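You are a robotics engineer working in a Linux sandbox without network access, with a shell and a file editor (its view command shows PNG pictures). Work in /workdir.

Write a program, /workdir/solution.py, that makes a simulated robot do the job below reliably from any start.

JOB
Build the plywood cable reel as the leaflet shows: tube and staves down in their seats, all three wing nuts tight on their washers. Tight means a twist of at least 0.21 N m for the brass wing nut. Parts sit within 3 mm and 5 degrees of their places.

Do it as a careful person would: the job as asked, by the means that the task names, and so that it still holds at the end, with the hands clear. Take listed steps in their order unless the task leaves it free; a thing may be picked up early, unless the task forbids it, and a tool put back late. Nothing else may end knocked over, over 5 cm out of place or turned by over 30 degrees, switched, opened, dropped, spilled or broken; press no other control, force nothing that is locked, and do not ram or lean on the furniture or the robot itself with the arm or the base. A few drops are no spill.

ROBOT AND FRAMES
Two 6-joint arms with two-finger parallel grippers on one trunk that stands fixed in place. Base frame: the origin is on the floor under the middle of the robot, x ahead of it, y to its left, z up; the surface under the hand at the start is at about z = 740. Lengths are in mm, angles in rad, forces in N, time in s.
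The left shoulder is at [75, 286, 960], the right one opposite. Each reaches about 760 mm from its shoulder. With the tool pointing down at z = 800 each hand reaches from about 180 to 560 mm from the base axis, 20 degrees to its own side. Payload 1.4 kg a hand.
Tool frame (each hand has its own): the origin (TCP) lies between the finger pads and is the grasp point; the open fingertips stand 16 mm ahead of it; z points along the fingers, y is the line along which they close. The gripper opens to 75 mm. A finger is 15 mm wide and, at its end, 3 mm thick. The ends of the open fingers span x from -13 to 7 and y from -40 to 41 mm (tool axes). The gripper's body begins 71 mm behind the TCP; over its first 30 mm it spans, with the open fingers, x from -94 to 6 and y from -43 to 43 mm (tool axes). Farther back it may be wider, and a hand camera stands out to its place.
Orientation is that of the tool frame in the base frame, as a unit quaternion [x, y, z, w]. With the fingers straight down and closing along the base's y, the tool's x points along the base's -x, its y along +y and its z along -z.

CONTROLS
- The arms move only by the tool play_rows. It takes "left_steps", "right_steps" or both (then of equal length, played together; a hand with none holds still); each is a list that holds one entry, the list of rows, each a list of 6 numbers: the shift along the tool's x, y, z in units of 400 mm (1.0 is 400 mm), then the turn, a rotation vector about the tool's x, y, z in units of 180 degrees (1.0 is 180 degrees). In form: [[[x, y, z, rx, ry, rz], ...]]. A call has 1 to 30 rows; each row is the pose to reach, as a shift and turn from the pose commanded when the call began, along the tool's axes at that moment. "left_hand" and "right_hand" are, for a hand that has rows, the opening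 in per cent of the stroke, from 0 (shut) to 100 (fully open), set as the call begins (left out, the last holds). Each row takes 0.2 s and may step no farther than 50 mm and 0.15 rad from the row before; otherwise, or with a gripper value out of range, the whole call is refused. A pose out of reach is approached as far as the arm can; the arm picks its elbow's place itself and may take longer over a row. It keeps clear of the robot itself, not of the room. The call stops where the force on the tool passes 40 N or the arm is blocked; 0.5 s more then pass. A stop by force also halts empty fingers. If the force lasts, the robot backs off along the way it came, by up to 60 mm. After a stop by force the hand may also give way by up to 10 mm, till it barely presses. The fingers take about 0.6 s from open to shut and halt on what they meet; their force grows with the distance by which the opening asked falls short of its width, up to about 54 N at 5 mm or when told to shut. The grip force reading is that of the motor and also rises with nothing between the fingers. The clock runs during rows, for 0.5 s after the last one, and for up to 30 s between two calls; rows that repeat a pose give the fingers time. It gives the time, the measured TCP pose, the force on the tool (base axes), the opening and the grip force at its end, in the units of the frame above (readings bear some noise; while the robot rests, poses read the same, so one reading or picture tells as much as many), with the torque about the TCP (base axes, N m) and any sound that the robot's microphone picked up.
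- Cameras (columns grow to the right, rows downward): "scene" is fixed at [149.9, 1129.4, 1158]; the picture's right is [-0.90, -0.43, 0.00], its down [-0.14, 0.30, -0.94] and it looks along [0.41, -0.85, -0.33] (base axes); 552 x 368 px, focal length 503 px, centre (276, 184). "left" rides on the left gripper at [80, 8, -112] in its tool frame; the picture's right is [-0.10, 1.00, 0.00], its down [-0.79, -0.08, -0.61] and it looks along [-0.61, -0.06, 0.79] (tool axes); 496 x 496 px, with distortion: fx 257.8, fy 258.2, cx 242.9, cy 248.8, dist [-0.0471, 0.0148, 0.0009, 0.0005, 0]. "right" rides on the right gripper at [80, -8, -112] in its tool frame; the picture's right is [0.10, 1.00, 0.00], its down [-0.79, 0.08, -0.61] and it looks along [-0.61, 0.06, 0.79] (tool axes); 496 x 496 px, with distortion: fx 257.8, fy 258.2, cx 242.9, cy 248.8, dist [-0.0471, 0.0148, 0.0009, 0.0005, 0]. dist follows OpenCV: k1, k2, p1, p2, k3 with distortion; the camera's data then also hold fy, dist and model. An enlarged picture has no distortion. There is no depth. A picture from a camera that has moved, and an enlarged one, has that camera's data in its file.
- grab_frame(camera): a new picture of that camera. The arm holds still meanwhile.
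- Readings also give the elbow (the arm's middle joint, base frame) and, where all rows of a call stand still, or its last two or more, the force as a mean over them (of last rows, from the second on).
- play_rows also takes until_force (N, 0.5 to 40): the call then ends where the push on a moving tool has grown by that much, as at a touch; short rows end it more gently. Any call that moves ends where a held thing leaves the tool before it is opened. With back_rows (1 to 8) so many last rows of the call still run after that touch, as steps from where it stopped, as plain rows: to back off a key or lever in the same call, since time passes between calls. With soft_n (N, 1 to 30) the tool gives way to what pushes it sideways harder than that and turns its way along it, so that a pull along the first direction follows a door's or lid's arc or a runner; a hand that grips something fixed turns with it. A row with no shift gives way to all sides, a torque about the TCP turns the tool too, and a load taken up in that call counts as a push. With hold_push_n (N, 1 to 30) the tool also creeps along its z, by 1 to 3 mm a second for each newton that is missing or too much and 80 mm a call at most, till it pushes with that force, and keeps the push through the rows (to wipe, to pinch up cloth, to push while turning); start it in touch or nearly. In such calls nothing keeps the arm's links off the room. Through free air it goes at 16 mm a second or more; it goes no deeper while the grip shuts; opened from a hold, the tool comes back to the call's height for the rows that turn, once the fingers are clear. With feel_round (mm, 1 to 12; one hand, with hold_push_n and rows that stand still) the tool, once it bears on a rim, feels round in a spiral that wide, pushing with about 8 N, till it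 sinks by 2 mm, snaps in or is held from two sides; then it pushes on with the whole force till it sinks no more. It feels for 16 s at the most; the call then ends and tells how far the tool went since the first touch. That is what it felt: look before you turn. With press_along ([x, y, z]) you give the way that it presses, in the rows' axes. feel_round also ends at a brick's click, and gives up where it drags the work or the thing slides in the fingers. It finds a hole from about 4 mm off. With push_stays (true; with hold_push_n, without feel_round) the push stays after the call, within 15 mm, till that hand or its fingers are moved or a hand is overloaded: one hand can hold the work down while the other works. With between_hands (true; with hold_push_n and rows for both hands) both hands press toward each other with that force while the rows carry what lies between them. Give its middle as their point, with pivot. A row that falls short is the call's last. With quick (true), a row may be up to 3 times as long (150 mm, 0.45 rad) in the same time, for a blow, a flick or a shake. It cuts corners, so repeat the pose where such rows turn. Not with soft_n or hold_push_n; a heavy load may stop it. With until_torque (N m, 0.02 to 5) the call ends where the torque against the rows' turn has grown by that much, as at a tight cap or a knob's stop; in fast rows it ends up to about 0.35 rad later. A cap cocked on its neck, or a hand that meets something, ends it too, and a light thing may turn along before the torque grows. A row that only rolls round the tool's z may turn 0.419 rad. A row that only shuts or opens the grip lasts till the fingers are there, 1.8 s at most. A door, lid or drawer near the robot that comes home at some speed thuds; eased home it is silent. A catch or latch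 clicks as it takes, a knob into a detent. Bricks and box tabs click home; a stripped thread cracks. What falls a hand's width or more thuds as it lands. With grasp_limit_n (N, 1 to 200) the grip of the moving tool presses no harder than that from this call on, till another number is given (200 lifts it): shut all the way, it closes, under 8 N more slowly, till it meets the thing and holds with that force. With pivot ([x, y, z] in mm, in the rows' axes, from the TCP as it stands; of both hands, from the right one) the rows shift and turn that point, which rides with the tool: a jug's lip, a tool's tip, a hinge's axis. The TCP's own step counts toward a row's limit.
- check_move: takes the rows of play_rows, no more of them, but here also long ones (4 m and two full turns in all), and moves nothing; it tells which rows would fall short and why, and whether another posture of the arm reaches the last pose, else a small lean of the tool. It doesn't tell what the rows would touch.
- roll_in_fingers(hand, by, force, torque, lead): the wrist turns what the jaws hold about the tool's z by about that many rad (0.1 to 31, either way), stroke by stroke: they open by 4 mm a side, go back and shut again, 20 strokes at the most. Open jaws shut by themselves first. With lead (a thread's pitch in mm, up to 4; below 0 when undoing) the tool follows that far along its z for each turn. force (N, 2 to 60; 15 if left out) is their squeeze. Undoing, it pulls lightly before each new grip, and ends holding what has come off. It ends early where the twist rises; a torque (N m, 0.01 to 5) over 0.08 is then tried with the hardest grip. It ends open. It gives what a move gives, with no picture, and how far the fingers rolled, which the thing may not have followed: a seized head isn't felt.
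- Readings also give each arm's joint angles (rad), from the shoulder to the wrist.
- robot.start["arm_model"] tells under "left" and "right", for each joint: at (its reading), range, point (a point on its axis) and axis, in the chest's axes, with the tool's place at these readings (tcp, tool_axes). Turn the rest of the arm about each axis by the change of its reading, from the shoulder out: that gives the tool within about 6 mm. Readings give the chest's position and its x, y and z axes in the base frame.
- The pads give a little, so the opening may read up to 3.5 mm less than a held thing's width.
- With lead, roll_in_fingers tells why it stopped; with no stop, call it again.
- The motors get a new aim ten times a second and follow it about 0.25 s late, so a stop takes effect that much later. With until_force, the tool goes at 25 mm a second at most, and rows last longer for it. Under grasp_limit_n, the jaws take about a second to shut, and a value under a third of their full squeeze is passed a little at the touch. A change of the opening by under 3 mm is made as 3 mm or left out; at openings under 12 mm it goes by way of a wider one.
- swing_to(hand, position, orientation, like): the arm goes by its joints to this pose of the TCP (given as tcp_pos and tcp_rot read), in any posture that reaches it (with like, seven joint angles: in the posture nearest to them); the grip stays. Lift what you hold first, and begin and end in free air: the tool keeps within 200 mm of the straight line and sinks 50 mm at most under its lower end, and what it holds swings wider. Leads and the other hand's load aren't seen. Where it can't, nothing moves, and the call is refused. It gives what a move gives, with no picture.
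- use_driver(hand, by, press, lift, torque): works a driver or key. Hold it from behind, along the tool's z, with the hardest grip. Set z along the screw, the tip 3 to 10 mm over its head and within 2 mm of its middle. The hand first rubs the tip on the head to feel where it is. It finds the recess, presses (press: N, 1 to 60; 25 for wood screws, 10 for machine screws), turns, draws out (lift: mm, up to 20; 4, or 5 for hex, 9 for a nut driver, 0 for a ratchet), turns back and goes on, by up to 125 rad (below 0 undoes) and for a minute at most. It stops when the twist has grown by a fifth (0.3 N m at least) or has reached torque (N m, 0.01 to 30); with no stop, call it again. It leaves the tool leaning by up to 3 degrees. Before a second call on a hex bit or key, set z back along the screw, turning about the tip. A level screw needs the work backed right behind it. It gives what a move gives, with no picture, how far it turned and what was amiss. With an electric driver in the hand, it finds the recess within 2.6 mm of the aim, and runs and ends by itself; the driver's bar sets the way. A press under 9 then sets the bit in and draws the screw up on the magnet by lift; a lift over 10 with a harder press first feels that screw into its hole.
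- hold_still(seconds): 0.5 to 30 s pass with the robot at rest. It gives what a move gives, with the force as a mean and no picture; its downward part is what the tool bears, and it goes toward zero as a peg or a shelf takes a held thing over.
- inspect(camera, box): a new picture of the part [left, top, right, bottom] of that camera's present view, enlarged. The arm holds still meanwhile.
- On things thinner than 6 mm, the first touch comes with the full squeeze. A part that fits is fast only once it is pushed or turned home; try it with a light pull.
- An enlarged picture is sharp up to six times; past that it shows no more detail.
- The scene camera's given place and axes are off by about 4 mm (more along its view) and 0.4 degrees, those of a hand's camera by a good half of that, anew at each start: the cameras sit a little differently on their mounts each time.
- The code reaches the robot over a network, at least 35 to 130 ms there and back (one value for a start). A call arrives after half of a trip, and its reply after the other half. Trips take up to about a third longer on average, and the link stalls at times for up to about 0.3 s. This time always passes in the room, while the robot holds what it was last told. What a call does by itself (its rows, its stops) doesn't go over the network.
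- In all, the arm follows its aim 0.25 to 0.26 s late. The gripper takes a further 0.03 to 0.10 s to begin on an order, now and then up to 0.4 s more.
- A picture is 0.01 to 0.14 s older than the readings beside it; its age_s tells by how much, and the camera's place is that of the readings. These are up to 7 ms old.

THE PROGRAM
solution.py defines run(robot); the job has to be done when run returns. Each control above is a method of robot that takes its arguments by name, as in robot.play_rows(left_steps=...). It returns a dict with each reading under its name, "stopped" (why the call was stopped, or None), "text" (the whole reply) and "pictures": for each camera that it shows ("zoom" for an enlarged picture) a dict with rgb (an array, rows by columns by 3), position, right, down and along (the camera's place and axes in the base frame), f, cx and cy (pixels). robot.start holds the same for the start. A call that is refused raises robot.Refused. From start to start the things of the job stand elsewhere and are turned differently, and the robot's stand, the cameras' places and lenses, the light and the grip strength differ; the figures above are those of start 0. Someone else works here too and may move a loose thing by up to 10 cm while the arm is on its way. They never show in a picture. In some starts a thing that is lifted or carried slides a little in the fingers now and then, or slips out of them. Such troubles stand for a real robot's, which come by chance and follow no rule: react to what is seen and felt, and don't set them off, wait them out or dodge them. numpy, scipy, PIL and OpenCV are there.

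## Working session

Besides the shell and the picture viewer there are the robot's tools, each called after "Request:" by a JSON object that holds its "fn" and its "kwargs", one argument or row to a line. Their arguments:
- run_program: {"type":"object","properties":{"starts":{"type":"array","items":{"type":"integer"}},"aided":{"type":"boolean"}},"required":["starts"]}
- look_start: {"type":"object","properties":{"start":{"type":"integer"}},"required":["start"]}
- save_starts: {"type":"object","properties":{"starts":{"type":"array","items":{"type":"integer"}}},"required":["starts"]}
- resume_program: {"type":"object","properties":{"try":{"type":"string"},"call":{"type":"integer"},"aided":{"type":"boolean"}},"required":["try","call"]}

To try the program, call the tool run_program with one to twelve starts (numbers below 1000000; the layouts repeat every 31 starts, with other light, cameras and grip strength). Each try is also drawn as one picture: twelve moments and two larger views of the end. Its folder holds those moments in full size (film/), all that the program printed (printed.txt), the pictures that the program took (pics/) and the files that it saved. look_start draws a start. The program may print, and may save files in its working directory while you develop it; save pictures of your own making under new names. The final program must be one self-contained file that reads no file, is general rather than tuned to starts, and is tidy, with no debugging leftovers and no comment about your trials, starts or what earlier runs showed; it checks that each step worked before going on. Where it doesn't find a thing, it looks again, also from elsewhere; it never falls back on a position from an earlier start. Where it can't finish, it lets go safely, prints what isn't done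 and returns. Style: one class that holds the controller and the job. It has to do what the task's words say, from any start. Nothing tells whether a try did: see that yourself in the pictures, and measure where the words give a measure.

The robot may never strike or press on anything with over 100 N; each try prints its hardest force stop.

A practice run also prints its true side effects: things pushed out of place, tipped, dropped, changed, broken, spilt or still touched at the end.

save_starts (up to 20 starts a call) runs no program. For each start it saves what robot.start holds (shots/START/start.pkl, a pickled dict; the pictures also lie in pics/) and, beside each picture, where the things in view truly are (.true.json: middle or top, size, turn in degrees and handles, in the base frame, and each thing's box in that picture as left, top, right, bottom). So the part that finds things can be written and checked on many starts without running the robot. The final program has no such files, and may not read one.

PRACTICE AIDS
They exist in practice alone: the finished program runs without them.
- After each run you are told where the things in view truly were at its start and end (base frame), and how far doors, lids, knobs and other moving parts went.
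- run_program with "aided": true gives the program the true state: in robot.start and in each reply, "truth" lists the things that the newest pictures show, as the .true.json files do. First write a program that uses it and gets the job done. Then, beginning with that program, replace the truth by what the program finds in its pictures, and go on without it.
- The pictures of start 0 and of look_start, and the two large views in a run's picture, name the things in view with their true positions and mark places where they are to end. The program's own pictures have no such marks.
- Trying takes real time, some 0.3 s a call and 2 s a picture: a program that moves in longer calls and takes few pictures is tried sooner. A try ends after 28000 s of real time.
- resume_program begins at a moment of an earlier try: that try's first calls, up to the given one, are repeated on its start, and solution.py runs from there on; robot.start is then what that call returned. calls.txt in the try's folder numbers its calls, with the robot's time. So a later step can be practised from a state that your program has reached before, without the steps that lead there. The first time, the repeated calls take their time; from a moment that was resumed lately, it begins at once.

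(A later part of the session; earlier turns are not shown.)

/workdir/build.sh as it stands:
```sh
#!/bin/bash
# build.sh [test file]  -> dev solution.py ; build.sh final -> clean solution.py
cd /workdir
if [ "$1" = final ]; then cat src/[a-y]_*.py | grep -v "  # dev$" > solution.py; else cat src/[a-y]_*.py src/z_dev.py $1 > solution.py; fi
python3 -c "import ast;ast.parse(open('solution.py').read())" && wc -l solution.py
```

```bash
cd /workdir; cat src/h_handle.py
```

```text
    # ------------------------------------------------------------ handling

    def touch_down(self, hand, goal, allowed, via=(), clearance=0.0):
        """Lowers the tool onto a pose at which it, or what it holds, meets a surface; it is aimed some clearance higher."""
        above = self.poised(hand, goal, clearance)
        self.glide(hand, [*via, self.poised(hand, above)])
        self.settle(hand, above, allowed, tries=5)
        self.lower(hand, (self.pose(hand) - goal)[2, 3] + 7)

    def withdraw(self, hand):
        """Leaves a tight place by the way that led into it."""
        arm = self.arms[hand]
        way, arm.way_out = arm.way_out, []
        if way and joint_slack(self.solve(hand, np.array(way))).min() > -0.02:
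            self.glide(hand, way, free=False)
        elif way:
            self.lower(hand, min(-5, (self.pose(hand) - way[-1])[2, 3]))

    def expect(self, hand, name):
        """Makes sure that a loose thing is about where it is thought to be."""
        if self.look(hand, [name])[name] is False:
            self.things[name].lost = True
            self.things[name].absent.append(self.centre(name))
            raise Trouble(f"the {name} is not where it was")

    def grasp(self, hand, name, grasp):
        """Shuts the jaws on a thing. Gives False, without touching it, where it turns out to lie otherwise than planned."""
        arm, thing, planned = self.arms[hand], self.things[name], self.lying(name)
        self.travel(hand, self.approach(name, planned, grasp.pose)[0], grasp.opening)
        self.expect(hand, name)
        change = untwist(invert(planned @ grasp.pose) @ self.lying(name) @ grasp.pose)
        if norm(change[:3]) > 12 or norm(change[3:]) > 0.2:
            return False
        hover, near, goal = self.approach(name, self.lying(name), grasp.pose)
        arm.way_out, arm.clear = [near, hover], grasp.opening
        if thing.kind == "top":
            self.glide(hand, [near])
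            self.look(hand, [name])
            near, goal = self.approach(name, self.pose(name), grasp.pose)[1:]
            self.glide(hand, [goal], step=4)
            self.settle(hand, goal, (1.5, 1.5, 0.04, 0.04), FINGERTIP * UP)
        elif grasp.floor:
            for via in ([near], [], []):
                self.touch_down(hand, goal, (1.2, None, 0.02, 0.04), via, RIB * (thing.kind == "washer"))
                if grasp.width is None:
                    break
                self.expect(hand, name)
                goal = self.lying(name) @ grasp.pose
                if abs(spot(invert(self.pose(hand)) @ goal, FINGERTIP * UP)[0]) < 2.3:
                    break
                self.note_step(name, "regrasp", spot(invert(self.pose(hand)) @ goal, FINGERTIP * UP))  # dev
        else:
            self.glide(hand, [near, goal])
            self.settle(hand, goal, (1.5, 4, 0.03, 0.04), tries=4)
            self.look(hand, [name])
        self.set_jaws(hand, grasp.shut, NUT_GRIP if thing.kind == "nut" else FULL_GRIP)
        thing.grasp, thing.hand, thing.taken_at, thing.taken_from = grasp, hand, self.pose(hand), self.pose(name)
        if not self.grips_well(hand, grasp):
            self.set_jaws(hand, grasp.opening)
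            raise Trouble(f"the jaws missed the {name}")
        return True

    def holds(self, hand, grasp):
        """Whether anything keeps the jaws from where they were sent."""
        return abs(self.arms[hand].opening - grasp.shut) > (3.0 if grasp.shut else 1.0)

    def grips_well(self, hand, grasp):
        return self.holds(hand, grasp) and (grasp.width is None or abs(self.arms[hand].opening - grasp.width) < 5.5)

    def pick(self, move, name):
        hand, grasp, thing = move.hand, move.grasp, self.things[name]
        thing.failed.append(move.index)
        if self.grasp(hand, name, grasp):
            self.reparent(name, hand)
            self.arms[hand].held = name
            if grasp.width is None or not np.allclose(grasp.pose @ grasp.held, EYE):
                self.anchor(name, hand, grasp.held, self.finger_spread(name, 3, 1, 0.03, 0.1))
            self.loosen(name, self.finger_spread(name, 1.5 if thing.kind == "top" else 0.5, 1.2, 0.025, 0.04))
            self.withdraw(hand)
            self.check_hold(hand)
        thing.failed.pop()

    def check_hold(self, hand):
        """Makes sure that the hand still has its thing, and sees how it sits in the fingers."""
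        name = self.arms[hand].held
        grasp = self.things[name].grasp
        if not self.holds(hand, grasp):
            raise Trouble(f"the {name} has left the fingers")
        if not self.grips_well(hand, grasp):
            raise Trouble(f"the {name} has shifted in the fingers")
        if grasp.width is not None and self.look(hand, [name])[name] is False:
            self.loosen(name, 6 * self.slack(name))
            if self.look(hand, [name])[name] is False:
                print(f"the {name} doesn't look right in the fingers")

    def let_go(self, hand, parent=None):
        """Opens the jaws on a thing that is borne by something else now, and withdraws."""
        arm = self.arms[hand]
        name, grasp = arm.held, invert(self.nodes[arm.held].pose)
        self.reparent(name, parent)
        arm.held = None
        arm.way_out = self.approach(name, self.pose(name), grasp)[1::-1]
        self.release(hand, self.things[name].grasp.opening)
        self.withdraw(hand)

    def leave(self, hand, pose, doubt):
        """Lets go of a thing that should come to rest at a pose; out of a rough grasp it may fall any way."""
        name = self.arms[hand].held
        thing = self.things[name]
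        self.let_go(hand)
        self.anchor(name, None, pose, self.room_spread(name, pose, doubt, 0.7, 0.01, doubt / thing.shape.radius))
        thing.lost = thing.grasp.width is None

    def put(self, move, name):
        """Sets the held thing down on a free spot."""
        hand = move.hand
        self.travel(hand, self.approach(name, move.place, invert(self.nodes[name].pose))[0])
        self.check_hold(hand)
        hover, near, goal = self.approach(name, move.place, invert(self.nodes[name].pose))
        self.arms[hand].way_out = [near, hover]
        self.touch_down(hand, goal, (3, None, 0.025, 0.06), [near])
        self.leave(hand, shift(*(self.pose(name) - move.place)[:2, 3]) @ move.result, 2)

    def put_back(self, hand):
        """Returns the held thing to where it was picked up."""
        arm = self.arms[hand]
        thing = self.things[arm.held]
        hover, near, goal = (shift(z=height) @ thing.taken_at for height in (HOVER, 0.4 * HOVER, 0))
        self.travel(hand, hover)
        arm.way_out = [near, hover]
        self.touch_down(hand, goal, (3, None, 0.05, 0.1), [near])
        self.leave(hand, thing.taken_from, 4)

    def search(self, name):
        """Pictures a thing's last place from more and more sides, then the whole table. Yields the pictures and their reach."""
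        near = self.centre(name)
        close_by = np.r_[near[:2], self.floor_under(name, near)] + polar(75, HEADINGS)
        offsets = {hand: near[:2] - self.nodes[hand + " base"].pose[:2, 3] for hand in SIDE if not self.arms[hand].held}
        hands = sorted(offsets, key=lambda hand: norm(offsets[hand]))
        views = [self.shoot(hand) for hand in SIDE if hand not in hands]
        for hand, side in [(hands[0], 0.2), (hands[0], -0.2), (hands[-1], 0.0)]:
            distance, heading = norm(offsets[hand]), np.arctan2(offsets[hand][1], offsets[hand][0]) + side
            radius = np.clip(distance - 110, 240, 440)
            tool = pointing(polar(radius, heading, 25), heading, (radius - 240) / 450, 2 * side)
            self.travel(hand, self.nodes[hand + " base"].pose @ tool, 75)
            views.append(self.shoot(hand))
            if self.things[name].shape.radius < 30:
                views.append(self.shoot(hand, close_by))
            if side <= 0:
                yield views, 140
        for hand in SIDE:
            self.park(hand)
        yield views + self.survey_pictures(), np.inf

    def locate(self, name, hidden=()):
        """Searches for a thing that is not where it was. Some other things may be left out of account."""
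        thing, near = self.things[name], self.centre(name)
        thing.lost = True
        for views, reach in self.search(name):
            if kind_of(name) == "nut" and self.cover() == "top" and self.find_on_rod(views, name):
                return
            for other in hidden:
                self.things[other].lost = True
            least = (0.65 if reach < np.inf else 0.55) - 0.1 * min(thing.vain_searches, 2)
            found = self.find(views, name, self.stances(name, True), near[:2], reach, least)
            for other in hidden:
                self.things[other].lost = False
            if found:
                return
        thing.vain_searches += 1
        raise Trouble(f"the {name} is nowhere to be seen")

    def note_seat(self, name, seat):
        """Notes that a part which got away has fallen into a seat."""
        thing = self.things[name]
        thing.seat = invert(self.pose("reel")) @ seat
        thing.hand = min(SIDE, key=lambda hand: norm((seat - self.nodes[hand + " base"].pose)[:2, 3]))

    def find_on_rod(self, views, name):
        """Looks whether a nut has fallen onto a free rod."""
        for seat in self.seats(name)[::len(HEADINGS)]:
            quality, pose = self.try_place(views, name, shift(z=5) @ seat, 1.0, 2.5, 0.02)
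            if quality > 0.33:
                rod = self.nearest_rod(seat)
                self.register(name, invert(self.pose(rod)) @ pose, np.ones(6), rod)
                height, angle = self.nut_state(name, rod)
                self.anchor(name, rod, shift(z=np.clip(height, NUT_HOME, -4)) @ turn("z", angle), [0.3, 0.3, 2, 0.01, 0.01, 0.3])
                self.note_seat(name, seat)
                return True
        return False

    def find_in_seat(self, name):
        seats, pose = self.seats(name), self.pose(name)
        seats = seats[norm(spot(seats, self.things[name].shape.centre) - self.centre(name)) < 4]
        if len(seats) and pose[2, 2] > 0.9:
            self.note_seat(name, seats[(seats[:, :3, 0] @ pose[:3, 0]).argmax()])

    def nearest_rod(self, pose):
        return min((f"rod {k}" for k in range(3)), key=lambda rod: norm((self.pose(rod) - pose)[:2, 3]))

    def locate_reel(self):
        """Searches for the reel by the flange that shows, and keeps all that is mounted on it in place."""
        shape, before, cover = self.shapes["reel"], self.pose("reel"), self.pose(self.cover())
        self.register("flange", cover, np.ones(6))
        try:
            self.locate("flange", [name for name in self.others(None) if self.rides(name, "reel")])
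        finally:
            del self.things["flange"]
        poses = self.pose("flange") @ turn("z", THIRDS) @ invert(cover) @ before
        pose = standing(shape, poses[(poses[:, :2, 0] @ before[:2, 0]).argmax()], shape.rests[0], TABLE)
        self.anchor("reel", None, pose, self.room_spread("reel", pose, 2, 0.5, 0.002, 0.02))
        self.things["reel"].lost = False
        self.stationed = norm((pose - before)[:2, 3]) < 20

    def rides(self, name, carrier):
        return name == carrier or name in self.nodes and self.rides(self.nodes[name].parent, carrier)

    def recover(self):
        """After trouble: notes what has left the fingers, and gets the hands out of tight places."""
        for hand, arm in self.arms.items():
            if arm.held and not self.holds(hand, self.things[arm.held].grasp):
                name, arm.held = arm.held, None
                self.reparent(name, None)
                self.things[name].lost = True
            try:
                if arm.way_out and not arm.held:
                    self.release(hand, arm.clear)
                self.withdraw(hand)
            except MISHAPS as trouble:
                print(trouble)

    def bring(self, name, to_seat=True):
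        """Brings a part to its seat, or just out of the reel's way, by as many picks and puts as that takes."""
        thing, troubles, balks, aside = self.things[name], 0, 0, False
        for _ in range(30):
            sought = thing.lost
            try:
                if balks > 1 and self.nodes[name].parent in SIDE:
                    balks = 0
                    self.put_back(thing.hand)
                if to_seat and not self.stationed and self.nodes[name].parent not in SIDE:
                    self.station_reel()
                if thing.lost:
                    self.locate(name)
                    if to_seat and thing.kind != "nut":
                        self.find_in_seat(name)
                if thing.checked or aside:
                    return
                if thing.seat is not None:
                    (self.tighten if thing.kind == "nut" else self.check_seat)(thing.hand, name)
                    continue
                move = self.next_move(name, self.seats(name) if to_seat else None)
                if self.nodes[name].parent != move.hand:
                    self.pick(move, name)
                elif move.last and to_seat:
                    self.mount(move, name)
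                else:
                    self.put(move, name)
                    aside = move.last
            except MISHAPS as trouble:
                print(trouble)
                troubles += 3 if sought and thing.lost else 1
                self.recover()
                if self.nodes[name].parent in SIDE:
                    thing.balks.append(thing.hand)
                    balks += 1
                if troubles > 8:
                    break
        raise Trouble(f"the {name} could not be brought to its place")

    # ------------------------------------------------------------ mounting

    def cover(self):
        """The flange that shows from above."""
        return "reel" if self.things["top"].seat is None else "top"

    def sight(self, hand, name, guide, seat, whole=False, aside=False):
        """Observes the held part together with what it is to go onto; aside, from the scene camera too."""
        shape = self.things[name].shape
        foot = shape.outline[shape.outline[:, 2] < shape.low[2] + 25]
        points = np.vstack([carry(self.pose(name), foot), carry(self.pose(guide) @ seat, foot)])
        if whole:
            points = np.vstack([points, carry(self.pose("reel"), self.shapes["reel"].outline)])
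        names = [other for other in self.others(name) if self.nodes[other].parent == "reel"
                 and (whole or self.things[other].kind in ("rod", "hub", "top"))]
        names = [self.cover()] + [other for other in names if other != self.cover()] + [name]
        seen = self.look(hand, names, points)
        if seen[name] is False:
            self.check_hold(hand)
        if aside and seen[self.cover()] is not False:
            self.look("scene", names, points)
        return seen

    def aim(self, hand, name, guide, seat, miss):
        """Poises the held part over the point where it meets its guide. Gives the point of the tool that it leads with."""
        seating, shape = SEATINGS[self.things[name].kind], self.things[name].shape
        level, tilt, yaw = seating.aim
        for count in range(3):
            self.sight(hand, name, guide, seat, aside=count < 2)
            goal = self.pose(guide) @ seat @ shift(*miss[:2], seating.guide) @ turn("z", miss[2]) @ invert(self.nodes[name].pose)
            focus = spot(self.nodes[name].pose, np.r_[shape.centre[:2], shape.low[2]])
            loose = 1 + 0.25 * count
            if not self.settle(hand, goal, (level * loose, None, tilt * loose, yaw * loose), focus, 5):
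                break
        return focus

    def height_over(self, name, guide, seat):
        shape = self.things[name].shape
        return (spot(self.pose(name), shape.centre) - spot(self.pose(guide) @ seat, shape.centre))[2]

    def mount(self, move, name):
        """Puts the held part into its seat and lets go of it; a nut is started on its thread."""
        hand, thing, arm = move.hand, self.things[name], self.arms[move.hand]
        seating, guide = SEATINGS[thing.kind], self.nearest_rod(move.place) if thing.kind in ("washer", "nut") else "reel"
        seat = invert(self.pose(guide)) @ move.place

        def entry():
            return [pose @ invert(self.nodes[name].pose) for pose in self.entry(name, self.pose(guide) @ seat)]

        self.travel(hand, entry()[0])
        self.check_hold(hand)
        if self.sight(hand, name, guide, seat, whole=True)[self.cover()] is False:
            self.locate_reel()
            raise Trouble("the reel was not where it had been")
        arm.way_out = entry()[1::-1]
        meeting = self.pose(guide) @ seat @ shift(z=seating.guide) @ invert(self.nodes[name].pose)
        self.glide(hand, [entry()[1], self.poised(hand, meeting)])
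        for attempt in range(5):
            focus = self.aim(hand, name, guide, seat, self.rng.normal(size=3) * [0.7, 0.7, 0.008] * (attempt > 1))
            self.lower(hand, self.height_over(name, guide, seat) - seating.guide + (6 if thing.kind == "nut" else 11), focus)
            sunk = seating.guide - self.height_over(name, guide, seat)
            if sunk < 4.5 and thing.kind != "nut":
                self.loosen(name, self.finger_spread(name, max(0.3, -sunk / 2), 0.1, 0.01, 0.02))
                self.sight(hand, name, guide, seat, aside=True)
                self.note_step(name, "touched", sunk)  # dev
                sunk = seating.guide - self.height_over(name, guide, seat)
            self.note_step(name, "lowered", sunk)  # dev
            if sunk > 2.5 if thing.kind != "nut" else sunk > 1 and self.start_thread(hand, name, guide, focus):
                break
            self.lower(hand, -POISE - max(0, sunk), focus)
        else:
            raise Trouble(f"the {name} doesn't go in")
        if thing.kind != "nut":
            self.glide(hand, [entry()[-1]], step=3, free=False, press=3 + 9.81 * thing.shape.mass, focus=focus)
            self.note_step(name, "pressed", self.height_over(name, guide, seat))  # dev
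            if thing.kind in ("tube", "stave") and self.height_over(name, guide, seat) > 2.7:
                raise Trouble(f"the {name} sticks above its seat")
        thing.seat = invert(self.pose("reel")) @ self.pose(guide) @ seat
        if thing.kind == "nut":
            self.reparent(name, guide)
            arm.held = None
        else:
            self.let_go(hand, "reel")

    def check_seat(self, hand, name):
        """Looks whether a part is down in its seat; if not, it counts as loose again."""
        thing = self.things[name]
        self.anchor(name, "reel", thing.seat, self.room_spread(name, thing.seat, 0.8, 1.5, 0.012, 0.012))
        doubt = self.room_spread(name, self.pose(name), 3, 4, 0.05, 0.04)
        frame = "reel" if name == "top" else self.cover()
        seen = False
        for points in (carry(self.pose(frame), self.things[frame].shape.outline), None):
            view = self.shoot(hand, self.surroundings(name) if points is None else points)
            for other in self.others(name):
                if other == frame or self.things[other].kind in ("rod", "hub") and self.nodes[other].parent == "reel":
                    self.observe(view, other, self.slack(other))
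            seen = self.observe(view, name, doubt) or seen
        moves = carry(self.nodes[name].pose, thing.shape.outline) - carry(thing.seat, thing.shape.outline)
        self.note_step(name, "seated", seen, untwist(invert(thing.seat) @ self.nodes[name].pose) * [1, 1, 1, 57, 57, 57], moves[:, 2].max())  # dev
        if not seen or moves[:, 2].max() > 2.5 or norm(moves.mean(0)) > 2.8:
            self.reparent(name, None)
            thing.seat, thing.lost = None, not seen
            raise Trouble(f"the {name} is not down in its seat")
        thing.checked = True
```

```bash
cd /workdir; cat src/g_plan.py src/i_nuts.py
```

```text
    # ------------------------------------------------------------ planning

    def arm_balls(self, hand, q, opening, as_read=False):
        """Balls (x, y, z, radius) that cover the arm for each of many joint readings: truly, or as the robot has it."""
        base = self.arms[hand].base if as_read else self.nodes[hand + " base"].pose
        frames = [base @ frame for frame in arm_frames(q if as_read else self.true_joints(hand, q))]
        gripper = gripper_balls(hand, round(opening))
        places = [carry(frames[6], gripper[:, :3])] + [spot(frames[i], np.array(at))[:, None] for i, at, _ in ARM_BALLS]
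        radii = np.r_[gripper[:, 3], [radius for _, _, radius in ARM_BALLS]]
        return np.dstack([np.concatenate(places, 1), np.tile(radii, (len(q), 1))])

    def gaps(self, hand, q, opening, ignore=(), held=None, both_arms=False):
        """The least gap between the arm and each obstacle (rows), for each of many joint readings (columns)."""
        tools = self.nodes[hand + " base"].pose @ arm_frames(self.true_joints(hand, q))[6]
        balls = self.arm_balls(hand, q, opening)
        places, radii = balls[..., :3], balls[..., 3]
        radii = radii + 0.04 * np.clip(norm(places - spot(tools, FINGERTIP * UP)[:, None]) - 15, 0, 300)
        outer = np.r_[np.ones(balls.shape[1] - len(ARM_BALLS)), [link > 2 for link, _, _ in ARM_BALLS]] > 0
        guarded = self.arm_balls(hand, q, opening, as_read=True)[:, outer]
        gaps = [(norm(np.maximum(guarded[..., [0, 2]] - GUARD_CORNER, 0)) - guarded[..., 3]).min(1),
                (places[..., 0] - radii - PLATFORM_FRONT)[:, outer].min(1),
                (norm(np.maximum(np.abs(places[..., :2]) - TRUNK_CORNER, 0)) - radii).min(1)]
        if held is not None:
            outline = self.things[held].shape.outline
            points = carry(tools @ self.nodes[held].pose, outline[::len(outline) // 150 + 1])
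            places, radii = np.concatenate([places, points], 1), np.c_[radii, np.zeros(points.shape[:2])]
            gaps.append(points[..., 0].min(1) - PLATFORM_FRONT)
        cells, heights = map_cells(places), places[..., 2] - TABLE
        rest = np.maximum(self.off_rest[cells], heights - REST_HEIGHT * ("top" not in ignore))
        fields = [heights, rest, self.off_back[cells] + 10]
        names = [name for name in self.others(held) if not {name, self.nodes[name].parent} & {hand, *ignore}]
        bounds = np.array([np.r_[self.centre(name), self.things[name].shape.radius] for name in names]).reshape(-1, 4)
        if both_arms:
            other, arm = OTHER[hand], self.arms[OTHER[hand]]
            balls = self.arm_balls(other, arm.q[None], arm.opening)[0]
            bounds = np.vstack([bounds, balls[-len(ARM_BALLS) - 1:] + [0, 0, 0, 10],
                                np.r_[spot(self.pose(other), np.array([-30, 0, -45])), 92]])
        rough = cdist(bounds[:, :3], places.reshape(-1, 3)).reshape(-1, *radii.shape) - radii
        nearest = rough.min(2) - bounds[:, 3:]
        for i, name in enumerate(names):
            if nearest[i].min() < 45:
                near, field = rough[i] < bounds[i, 3] + 45, np.full(radii.shape, 45.0)
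                field[near] = self.things[name].shape.distance(carry(invert(self.pose(name)), places[near])) - radii[near]
                nearest[i] = field.min(1)
        return np.vstack([gaps, [(field - radii).min(1) for field in fields], nearest])

    def route(self, hand, goal, opening):
        """Rows of joint readings that lead through free air to the goal."""
        arm = self.arms[hand]
        ends = np.array([arm.q, goal])

        def room(q):
            return self.gaps(hand, q, opening, held=arm.held, both_arms=True).min(0)

        def length(a, b):
            return norm((a - b) * JOINT_LEVERS)

        least = np.minimum(0.6 * room(ends), room(ends) - 1.5)

        def lack(q):
            return np.minimum(gap, (least + 0.12 * length(q[:, None], ends)).min(1)) - room(q)

        lifts = np.array([[0, -1, 0, 1, 0, 0], [0, -1, 1, 0, 0, 0], [0, -1, 0.5, 0.5, 0, 0], [0, -0.5, -0.5, 1, 0, 0]])
        detours = (np.array([0.1, 0.22, 0.4, 0.7])[:, None, None] * lifts).reshape(-1, 6)
        rises = arm_joints(shift(z=[40, 80, 130, 180])[:, None] @ arm_frames(ends)[6]).reshape(-1, 6)
        vias = usual = np.vstack([rises, *(np.linspace(*ends, 4)[:, None] + detours)])
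        for gap in TRANSIT_GAP * np.array([1, 0.85, 0.7, 0.5, 0.3]):
            vias = np.clip(vias[np.isfinite(vias).all(1)], LOWEST + 0.06, HIGHEST - 0.06)
            nodes = np.vstack([ends, vias[lack(vias) <= 0]])
            costs, checked = length(nodes[:, None], nodes) + 30, set()
            while True:
                distances, before = dijkstra(costs, indices=0, return_predecessors=True)
                if np.isinf(distances[1]) or len(checked) > 300:
                    break
                chain = [1]
                while chain[0]:
                    chain.insert(0, before[chain[0]])
                legs = [leg for leg in zip(chain, chain[1:]) if leg not in checked]
                if not legs:
                    return self.paced(nodes[chain])
                for a, b in legs:
                    checked.add((a, b))
                    steps = np.linspace(nodes[a], nodes[b], int(length(nodes[a], nodes[b]) / 14) + 4)[1:-1]
                    lacks = lack(steps)
                    if lacks.max() > 0:
                        worst, scaled = steps[lacks.argmax()] * JOINT_LEVERS, nodes * JOINT_LEVERS
                        costs[segment_distance(worst, scaled[:, None], scaled) < 4 + 1.5 * lacks.max()] = np.inf
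                        costs[:, [node for node in (a, b) if node > 1]] += 15
                        break
            jolts = twist(self.rng.normal(size=(50, 2, 6)) * [45, 45, 45, 0.15, 0.15, 0.15] * self.rng.random((50, 2, 1)) * 2)
            vias = np.vstack([usual, usual + self.rng.normal(size=usual.shape) * [0.3, 0.2, 0.2, 0.3, 0.3, 0.3],
                              *arm_joints(shift(z=40) @ arm_frames(ends)[6] @ jolts)])
        raise Trouble(f"no free way for the {hand} arm")

    def lying(self, name):
        """The pose by which a loose thing is grasped; a nut or a tipped washer counts as lying squarely on what bears it."""
        pose, shape = self.pose(name), self.things[name].shape
        if kind_of(name) != "nut" and (kind_of(name) != "washer" or pose[2, 2] > 0.975):
            return pose
        return standing(shape, pose, nearest_rest(shape, pose), self.floor_under(name, self.centre(name)))

    def approach(self, name, pose, grasp):
        """Poses of the tool on the way to a grasp of the thing at a pose."""
        tool = pose @ grasp
        back = pose[..., :3, 2] if self.things[name].kind == "top" else unit(UP - tool[..., :3, 2])
        return [shift(*(back * distance).T) @ tool for distance in (HOVER, 0.4 * HOVER, 0)]

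    def entry(self, name, seat):
        """The poses through which a part goes into its seat."""
        steps = SEATINGS[self.things[name].kind].entry
        return [seat @ shift(out, 0, up) for out, up in steps]

    def path_cost(self, hand, tools, opening, ignore=()):
        """What it costs to pass through each of many series of tool poses: near obstacles or near the joints' ends."""
        q = self.solve(hand, tools)
        slack = joint_slack(q).min(1)
        costs, fine = np.full(len(tools), np.inf), slack > 0.035
        if fine.any():
            gaps = self.gaps(hand, q[fine].reshape(-1, 6), opening, ignore).reshape(-1, fine.sum(), tools.shape[1]).min(2)
            crowding = 3 * (np.clip(1 - gaps / 10, 0, 2) ** 2).sum(0)
            costs[fine] = np.where(gaps.min(0) > -1.2, crowding + strain(q[fine]).max(1), np.inf)
        return costs

    def room_at(self, places, name):
        """How far level places are from the table's edges, the rest, the way kept for the reel and other things."""
        cells = map_cells(places)
        rooms = [self.inland[cells], self.off_rest[cells]]
        for other in self.others(name):
            if self.nodes[other].parent is None:
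                outline = carry(self.pose(other), self.things[other].shape.outline)[:, :2]
                planes = ConvexHull(outline).equations
                rooms.append((places[..., :2] @ planes[:, :2].T + planes[:, 2]).max(-1))
        if self.kept is not None:
            rooms.append(segment_distance(places[..., :2], *self.kept) - SWEEP)
        return np.min(rooms, 0)

    def spots(self, name):
        """Where a thing may be set down: the poses as released, the poses it then comes to, and their costs."""
        thing = self.things[name]
        shape, yaws = thing.shape, turn("z", HEADINGS[::2] + self.rng.uniform(0, PI / 6))
        rests = shape.rests[:1]
        if nearest_rest(shape, self.pose(name)) is not rests[0]:
            rests = rests + [nearest_rest(shape, self.pose(name))]
        attitudes = np.vstack([yaws @ rest for rest in rests])
        places = np.c_[self.rng.uniform((250, -480), (580, 520), (900, 2)), np.full(900, TABLE)]
        room = self.room_at(places, name) - min(norm(carry(rest, shape.outline)[:, :2]).max() for rest in rests)
        if shape.radius < 30:
            station = self.centre("reel")[:2] if self.kept is None else self.kept[1]
            room = np.minimum(room, norm(places[:, :2] - station) - 225)
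        fees = 3 * np.clip(1 - room / 70, 0, 1) + norm(places - self.centre(name)) / 300
        chosen = []
        for i in np.argsort(fees):
            if room[i] > 14 and len(chosen) < 45 and all(norm(places[i] - places[j]) > 45 for j in chosen):
                chosen.append(i)
        gets = (shift(*places[chosen].T)[:, None] @ attitudes).reshape(-1, 4, 4)
        fits = self.room_at(carry(gets, thin(shape.outline, 12)), name).min(1) > 12
        gets, fees = gets[fits], np.repeat(fees[chosen], len(attitudes))[fits]
        puts = shift(z={"washer": RIB, "nut": 4}.get(thing.kind, 0)) @ gets
        if thing.kind == "nut" and self.things["top"].seat is not None:
            places = polar(100.0, (THIRDS[:, None] + [0.6, 1.05, 1.5]).ravel())
            upright = self.pose("top") @ (shift(*places.T)[:, None] @ turn("z", HEADINGS)).reshape(-1, 4, 4)
            for tilt in (0.0, 0.2, 0.32, 0.45):
                tilted = upright @ shift(7) @ turn("y", tilt) @ shift(-7)
                puts, gets = np.vstack([puts, tilted]), np.vstack([gets, upright])
                fees = np.r_[fees, np.full(len(upright), 8 * tilt)]
        return puts, gets, fees

    def plan(self, name, seats):
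        """The first move of the cheapest chain of picks and puts that brings a thing to one of the seats.

        Without seats, any free spot will do. Gives the hand, the grasp, the pose to bring it to, and whether that ends it.
        """
        thing, holder = self.things[name], self.nodes[name].parent
        grasps, hands = list(thing.shape.grasps), list(SIDE)
        if holder in SIDE:
            pose = shift(*thing.grasp.floor * 2 * thing.grasp.up) @ invert(self.nodes[name].pose)
            grasps.append(SimpleNamespace(**{**vars(thing.grasp), "pose": pose}))
        puts, gets, fees = self.spots(name)
        staging = 0 if seats is None else len(puts)
        if seats is None:
            reach = np.min([norm((puts - self.nodes[hand + " base"].pose)[:, :2, 3]) for hand in SIDE], 0)
            fees = fees + np.maximum(reach - 440, 0) / 20
        else:
            puts, fees = np.vstack([puts, seats]), np.r_[fees, np.zeros(len(seats))]
        gets = np.vstack([self.lying(name)[None], gets[:staging]])
        poses, ups, floors, finals, costs = (np.array([getattr(grasp, key) for grasp in grasps])
                                             for key in ("pose", "up", "floor", "final", "cost"))
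        rough = np.array([grasp.width is None for grasp in grasps])
        get_costs, put_costs = (np.array([self.reach_cost(hand, nodes[:, None] @ poses) for hand in hands])
                                for nodes in (gets, puts))
        if thing.kind == "nut" and seats is not None:
            put_costs[:, staging:] += [self.reach_cost(hand, self.stroke(seats)[-1][:, None] @ poses) for hand in hands]
        get_costs[:, floors & (gets[:, 2, :3] @ ups.T < 0.97)] = np.inf
        put_costs[:, rough & (puts[:, 2, :3] @ ups.T < 0.99)] = np.inf
        if seats is not None:
            put_costs[:, staging:, ~finals] = np.inf
        balks = np.outer([8.0 * thing.balks.count(hand) for hand in hands], np.arange(len(puts)) >= staging)[..., None]
        np.add.at(costs, thing.failed, 10.0)
        get_checked, put_checked = np.zeros(get_costs.shape, bool), np.zeros(put_costs.shape, bool)
        if holder in SIDE:
            get_costs[:, 0], get_costs[..., -1], get_checked[:, 0] = np.inf, np.inf, True
            get_costs[hands.index(holder), 0, -1] = 0

        openings = np.array([grasp.opening for grasp in grasps])

        def check(table, checked, totals, places, first_seat):
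            """Puts the full cost in the place of the quick guess, for the moves that lie on the cheapest chains."""
            totals = np.where(checked, np.inf, totals).ravel()
            picks = np.argpartition(totals, 50)[:50]
            h, node, g = np.unravel_index(picks[np.isfinite(totals[picks])], table.shape)
            sorts = np.c_[h, openings[g], node >= first_seat, rough[g]]
            for side, *sort in np.unique(sorts, axis=0):
                batch = (sorts == [side, *sort]).all(1)
                table[h[batch], node[batch], g[batch]] = self.move_cost(
                    hands[int(side)], name, places[node[batch]], poses[g[batch]], *sort)
            checked[h, node, g] = True

        for _ in range(250):
            values = fees + np.where(np.arange(len(puts)) < staging, np.inf, 0.0)
            reached = np.r_[0, np.full(staging, np.inf)]
            for _ in range(4):
                onward = put_costs + balks + values[:, None]
                totals = get_costs + costs + onward.min(1)[:, None]
                values[:staging] = fees[:staging] + totals[:, 1:].min((0, 2)) + REGRASP_COST
                holding = ((reached[:, None] + get_costs).min(1) + costs)[:, None]
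                reached[1:] = fees[:staging] + (holding + put_costs[:, :staging]).min((0, 2)) + REGRASP_COST
            if np.isinf(totals[:, 0].min()):
                break
            chain, node = [], 0
            while not chain or chain[-1][3] < staging and len(chain) < 5:
                h, g = np.unravel_index(totals[:, node].argmin(), totals[:, node].shape)
                chain.append((h, g, node, onward[h, :, g].argmin()))
                node = chain[-1][3] + 1
            if all(get_checked[h, node, g] and put_checked[h, target, g] for h, g, node, target in chain):
                h, g, _, target = chain[0]
                self.chain = [(hands[h], g, round(totals[h, node, g], 1), puts[target][:3, 3].round()) for h, g, node, target in chain]  # dev
                return SimpleNamespace(hand=hands[h], grasp=grasps[g], index=g, place=puts[target], last=target >= staging,
                                       result=gets[target + 1] if target < staging else puts[target], cost=totals[h, 0, g])
            check(get_costs, get_checked, reached[:, None] + totals, gets, np.inf)
            check(put_costs, put_checked, holding + onward, puts, np.inf if seats is None else staging)
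        return None

    def next_move(self, name, seats):
        """Plans a thing's next move. Both ends of a tube or stave are alike, so one that lies may be taken by either."""
        thing, node = self.things[name], self.nodes[name]
        moves = [(self.plan(name, seats), node.pose)]
        if thing.kind in ("tube", "stave") and node.parent is None and abs(node.pose[2, 2]) < 0.7:
            node.pose = node.pose @ shift(z=thing.shape.high[2]) @ turn("x", PI)
            moves.append((self.plan(name, seats), node.pose))
        move, pose = min(moves, key=lambda pair: pair[0].cost if pair[0] else np.inf)
        if len(moves) > 1:
            self.anchor(name, None, pose, self.room_spread(name, pose, 2, 1.5, 0.03, 0.03))
        if move is None:
            thing.lost = node.parent not in SIDE
            raise Trouble(f"no way to move the {name}")
        return move

    def reach_cost(self, hand, tools):
        """A quick guess of what it costs to hold the tool at each of many poses."""
        true = arm_joints(invert(self.nodes[hand + " base"].pose) @ tools)
        q = true - self.arms[hand].errors[0]
        return np.where(joint_slack(q) > 0.02, strain(q), np.inf)

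    def move_cost(self, hand, name, pose, grasps, opening, seated=False, rough=False):
        """What it costs to come to a thing at a pose, or to its seat, with each of some grasps and to leave it again.

        As a last resort, the fingers of a rough grasp may come down on the board or brush other nuts.
        """
        entry = self.entry(name, pose) if seated else [pose]
        tools = np.stack([step @ grasps for step in entry[:-1]] + self.approach(name, entry[-1], grasps), 1)
        costs = self.path_cost(hand, tools, opening, [name]) + self.own_cost(name, grasps, opening)
        if rough:
            low = [name, "board", "ribs"] + [other for other in self.others(name) if kind_of(other) == "nut"]
            costs = np.minimum(costs, 30 + self.path_cost(hand, tools, opening, low))
        if seated:
            costs += (np.maximum(norm((pose - self.nodes[hand + " base"].pose)[:, :2, 3]) - 480, 0) / 40) ** 2
        if seated and self.things[name].kind in ("tube", "stave"):
            costs += 40 * np.maximum(np.arccos(-tools[:, -1, 2, 2].clip(-1, 1)) - 0.5, 0) ** 2
        if self.things[name].kind == "washer" and not rough:
            costs += self.path_cost(hand, tools[:, -1:], 22, [name])
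        if seated and self.things[name].kind == "nut":
            costs += self.path_cost(hand, np.stack([step @ grasps for step in self.stroke(pose)], 1), opening, [name])
        return costs

    def own_cost(self, name, grasps, opening):
        """Infinite where the open gripper would touch the thing that it is to grasp."""
        balls = gripper_balls("left", round(opening))
        gaps = self.things[name].shape.distance(carry(grasps, balls[:, :3])) - balls[:, 3]
        return np.where(gaps.min(1) > -1.2, 0.0, np.inf)

    def stroke(self, seat):
        """The poses of a nut during its first half turn onto the thread."""
        return [seat @ shift(z=8) @ turn("z", -angle) for angle in np.linspace(0, PI, 6)]

    # ------------------------------------------------------------ wing nuts

    def swing(self, hand, rod, height, angles, grasp):
        """The joint readings at which the tool holds a nut on a rod, at a height over the rod's tip and at some angles."""
        return self.solve(hand, self.pose(rod) @ shift(z=height) @ turn("z", angles) @ grasp)

    def nut_state(self, name, rod):
        """The height of a nut over a rod's tip, and its angle."""
        pose = invert(self.pose(rod)) @ self.pose(name)
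        return pose[2, 3], np.arctan2(pose[1, 0], pose[0, 0])

    def start_thread(self, hand, name, rod, focus):
        """Turns the held nut on the rod's tip with a light push. Gives whether it has sunk onto the thread."""
        grasp, (height, start) = invert(self.nodes[name].pose), self.nut_state(name, rod)
        path = self.swing(hand, rod, height, start - np.linspace(0, PI, 13), grasp)
        for _ in range(2):
            self.play({hand: path}, free=False, press=4, focus=focus)
            self.look(hand, ["hub", name], carry(self.pose(rod), polar(35, HEADINGS)))
            self.note_step(name, "started", self.nut_state(name, rod)[0])  # dev
            if self.nut_state(name, rod)[0] < -3.8:
                return True
            self.play({hand: path[::-1]}, free=False, press=4, focus=focus)
        return False

    def stroke_range(self, hand, rod, grasp):
        """The angles between which the hand can turn a nut on a rod."""
        angles = np.arange(0, 4 * PI, 0.03)
        runs = ndimage.label(joint_slack(self.swing(hand, rod, -8, angles, grasp)) > 0.04)[0]
        angles = angles[runs == np.bincount(runs, minlength=2)[1:].argmax() + 1]
        if len(angles) < 80:
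            raise Trouble(f"the hand can't turn a nut on the {rod}")
        return max(angles[0], (angles[0] + angles[-1] - PI) / 2), angles[-1]

    def watch_nut(self, hand, name, turned):
        """Sees where a nut has got to after it was turned by some angle."""
        rod = self.nodes[name].parent
        height, angle = self.nut_state(name, rod)
        pose = shift(z=max(NUT_HOME, height - turned * PITCH / (2 * PI))) @ turn("z", angle - turned)
        self.anchor(name, rod, pose, [0.15, 0.15, 0.4, 0.006, 0.006, 0.25])
        return self.look_at_nut(hand, name)

    def look_at_nut(self, hand, name):
        washers = [other for other in self.others(name) if kind_of(other) == "washer"]
        points = carry(self.pose(self.nodes[name].parent), polar(45, HEADINGS))
        return self.look(hand, ["top", "hub", *washers, name], points)[name]

    def wrist_twist(self, hand):
        """The torque with which the wrist turns what it holds clockwise, less the wrist's own friction."""
        arm = self.arms[hand]
        lag, friction = (STIFFNESS[5] * (command - arm.q)[5] for command in (arm.command, self.lead(hand, arm.q, 1.0)))
        return (lag + arm.torque[2]) / 2 - friction

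    def tighten(self, hand, name):
        """Turns a nut that is started on its rod until the twist is well above what is asked, and sees that it is down."""
        arm, rod = self.arms[hand], self.nodes[name].parent
        low, high = self.stroke_range(hand, rod, self.things[name].shape.grasps[0].pose)
        if norm((self.pose(hand) - self.pose(rod))[:3, 3]) > 35:
            angle = self.square_angle(name, high)
            self.travel(hand, shift(z=HOVER) @ self.nut_tool(name, angle), WING_CLEARANCE)
            self.look_at_nut(hand, name)
            self.glide(hand, [shift(z=25) @ self.nut_tool(name, angle)])
        try:
            turned = self.run_down(hand, name, low, high)
        finally:
            arm.way_out, arm.clear = [shift(z=lift) @ self.pose(hand) for lift in (25, HOVER)], WING_CLEARANCE
        self.release(hand, WING_CLEARANCE)
        self.withdraw(hand)
        self.watch_nut(hand, name, turned)
        if self.nut_state(name, rod)[0] > NUT_HOME + 1.2:
            raise Trouble(f"the {name} binds above its washer")
        self.things[name].checked = True

    def nut_tool(self, name, angles):
        """The poses of the tool that hold a nut low on its boss at some angles, with the fingertips clear of the washer."""
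        rod = self.nodes[name].parent
        height = max(self.nut_state(name, rod)[0] + 0.5, NUT_HOME + 2)
        return self.pose(rod) @ shift(z=height) @ turn("z", angles) @ self.things[name].shape.grasps[0].pose

    def square_angle(self, name, high, turned=0.0):
        """The angle near the start of a stroke at which the jaws shut square to the wings, once these have turned on."""
        angle = self.nut_state(name, self.nodes[name].parent)[1] - turned
        return min(high, high + 0.7 - (high + 0.7 - angle) % PI)

    def run_down(self, hand, name, low, high):
        """Turns a nut by strokes between two angles, at the end in short steps. Gives how far the last stroke went."""
        thing, rod = self.things[name], self.nodes[name].parent

        def hand_angle():
            pose = invert(self.pose(rod) @ turn("z", high - PI / 2)) @ self.pose(hand) @ invert(thing.shape.grasps[0].pose)
            return high - PI / 2 + np.arctan2(pose[1, 0], pose[0, 0])

        def swing_to(goal, **options):
            angles = np.linspace(now, goal, int(abs(goal - now) / 0.4) + 2)
            self.play({hand: self.solve(hand, self.nut_tool(name, angles[1:]))}, **options)
            return goal

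        def check_grip():
            if self.arms[hand].opening < 8.5:
                raise Trouble(f"the fingers slip off the {name}")

        now, turned, twist_now, unseen, slips = hand_angle(), 0.0, 0.0, 0, 0
        for _ in range(30):
            self.release(hand, WING_CLEARANCE)
            now = swing_to(self.square_angle(name, high, turned), quick=True)
            unseen = 0 if self.watch_nut(hand, name, turned) else unseen + 1
            if unseen > 1:
                thing.seat, thing.lost = None, True
                raise Trouble(f"the {name} is not on its rod")
            if abs(self.square_angle(name, high) - now) > 0.25:
                now = swing_to(self.square_angle(name, high), quick=True)
            self.settle(hand, self.nut_tool(name, now), (2.0, 1.2, 0.06, 0.3), FINGERTIP * UP, tries=2)
            start, height = now, self.nut_state(name, rod)[0]
            try:
                self.set_jaws(hand, 0, NUT_GRIP)
                check_grip()
                if height > NUT_HOME + 1.6 * PITCH:
                    now = swing_to(low, free=False, quick=True, press=4)
                while now > low + 0.01 and twist_now < TIGHT:
                    step = np.clip((TIGHT + 0.06 - twist_now) / NUT_STIFFNESS, 0.15, 0.8)
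                    now = swing_to(max(low, now - step), free=False, press=4)
                    check_grip()
                    twist_now = self.wrist_twist(hand)
                    self.note_step(name, "twist", twist_now, self.arms[hand].opening)  # dev
            except Trouble:
                now, slips = hand_angle(), slips + 1
                if slips > 5:
                    raise
            turned = start - now
            self.note_step(name, "stroke", height, turned, self.arms[hand].opening)  # dev
            if twist_now >= TIGHT:
                return turned
        raise Trouble(f"the {name} doesn't come tight")
```

```bash
cd /workdir; ./build.sh final; awk 'length>130' solution.py | wc -l; python3 -m pyflakes solution.py 2>&1 | head; ./build.sh dev/t_all.py; cat dev/t_all.py; cp -r src bak/044
```

```text
2555 solution.py
0
python3.13: No module named pyflakes
2699 solution.py
def run(robot):
    b = Dev(Recorder(robot))
    try:
        b.build()
    except Exception:
        traceback.print_exc(limit=-4)
    finally:
        b.dump()
```

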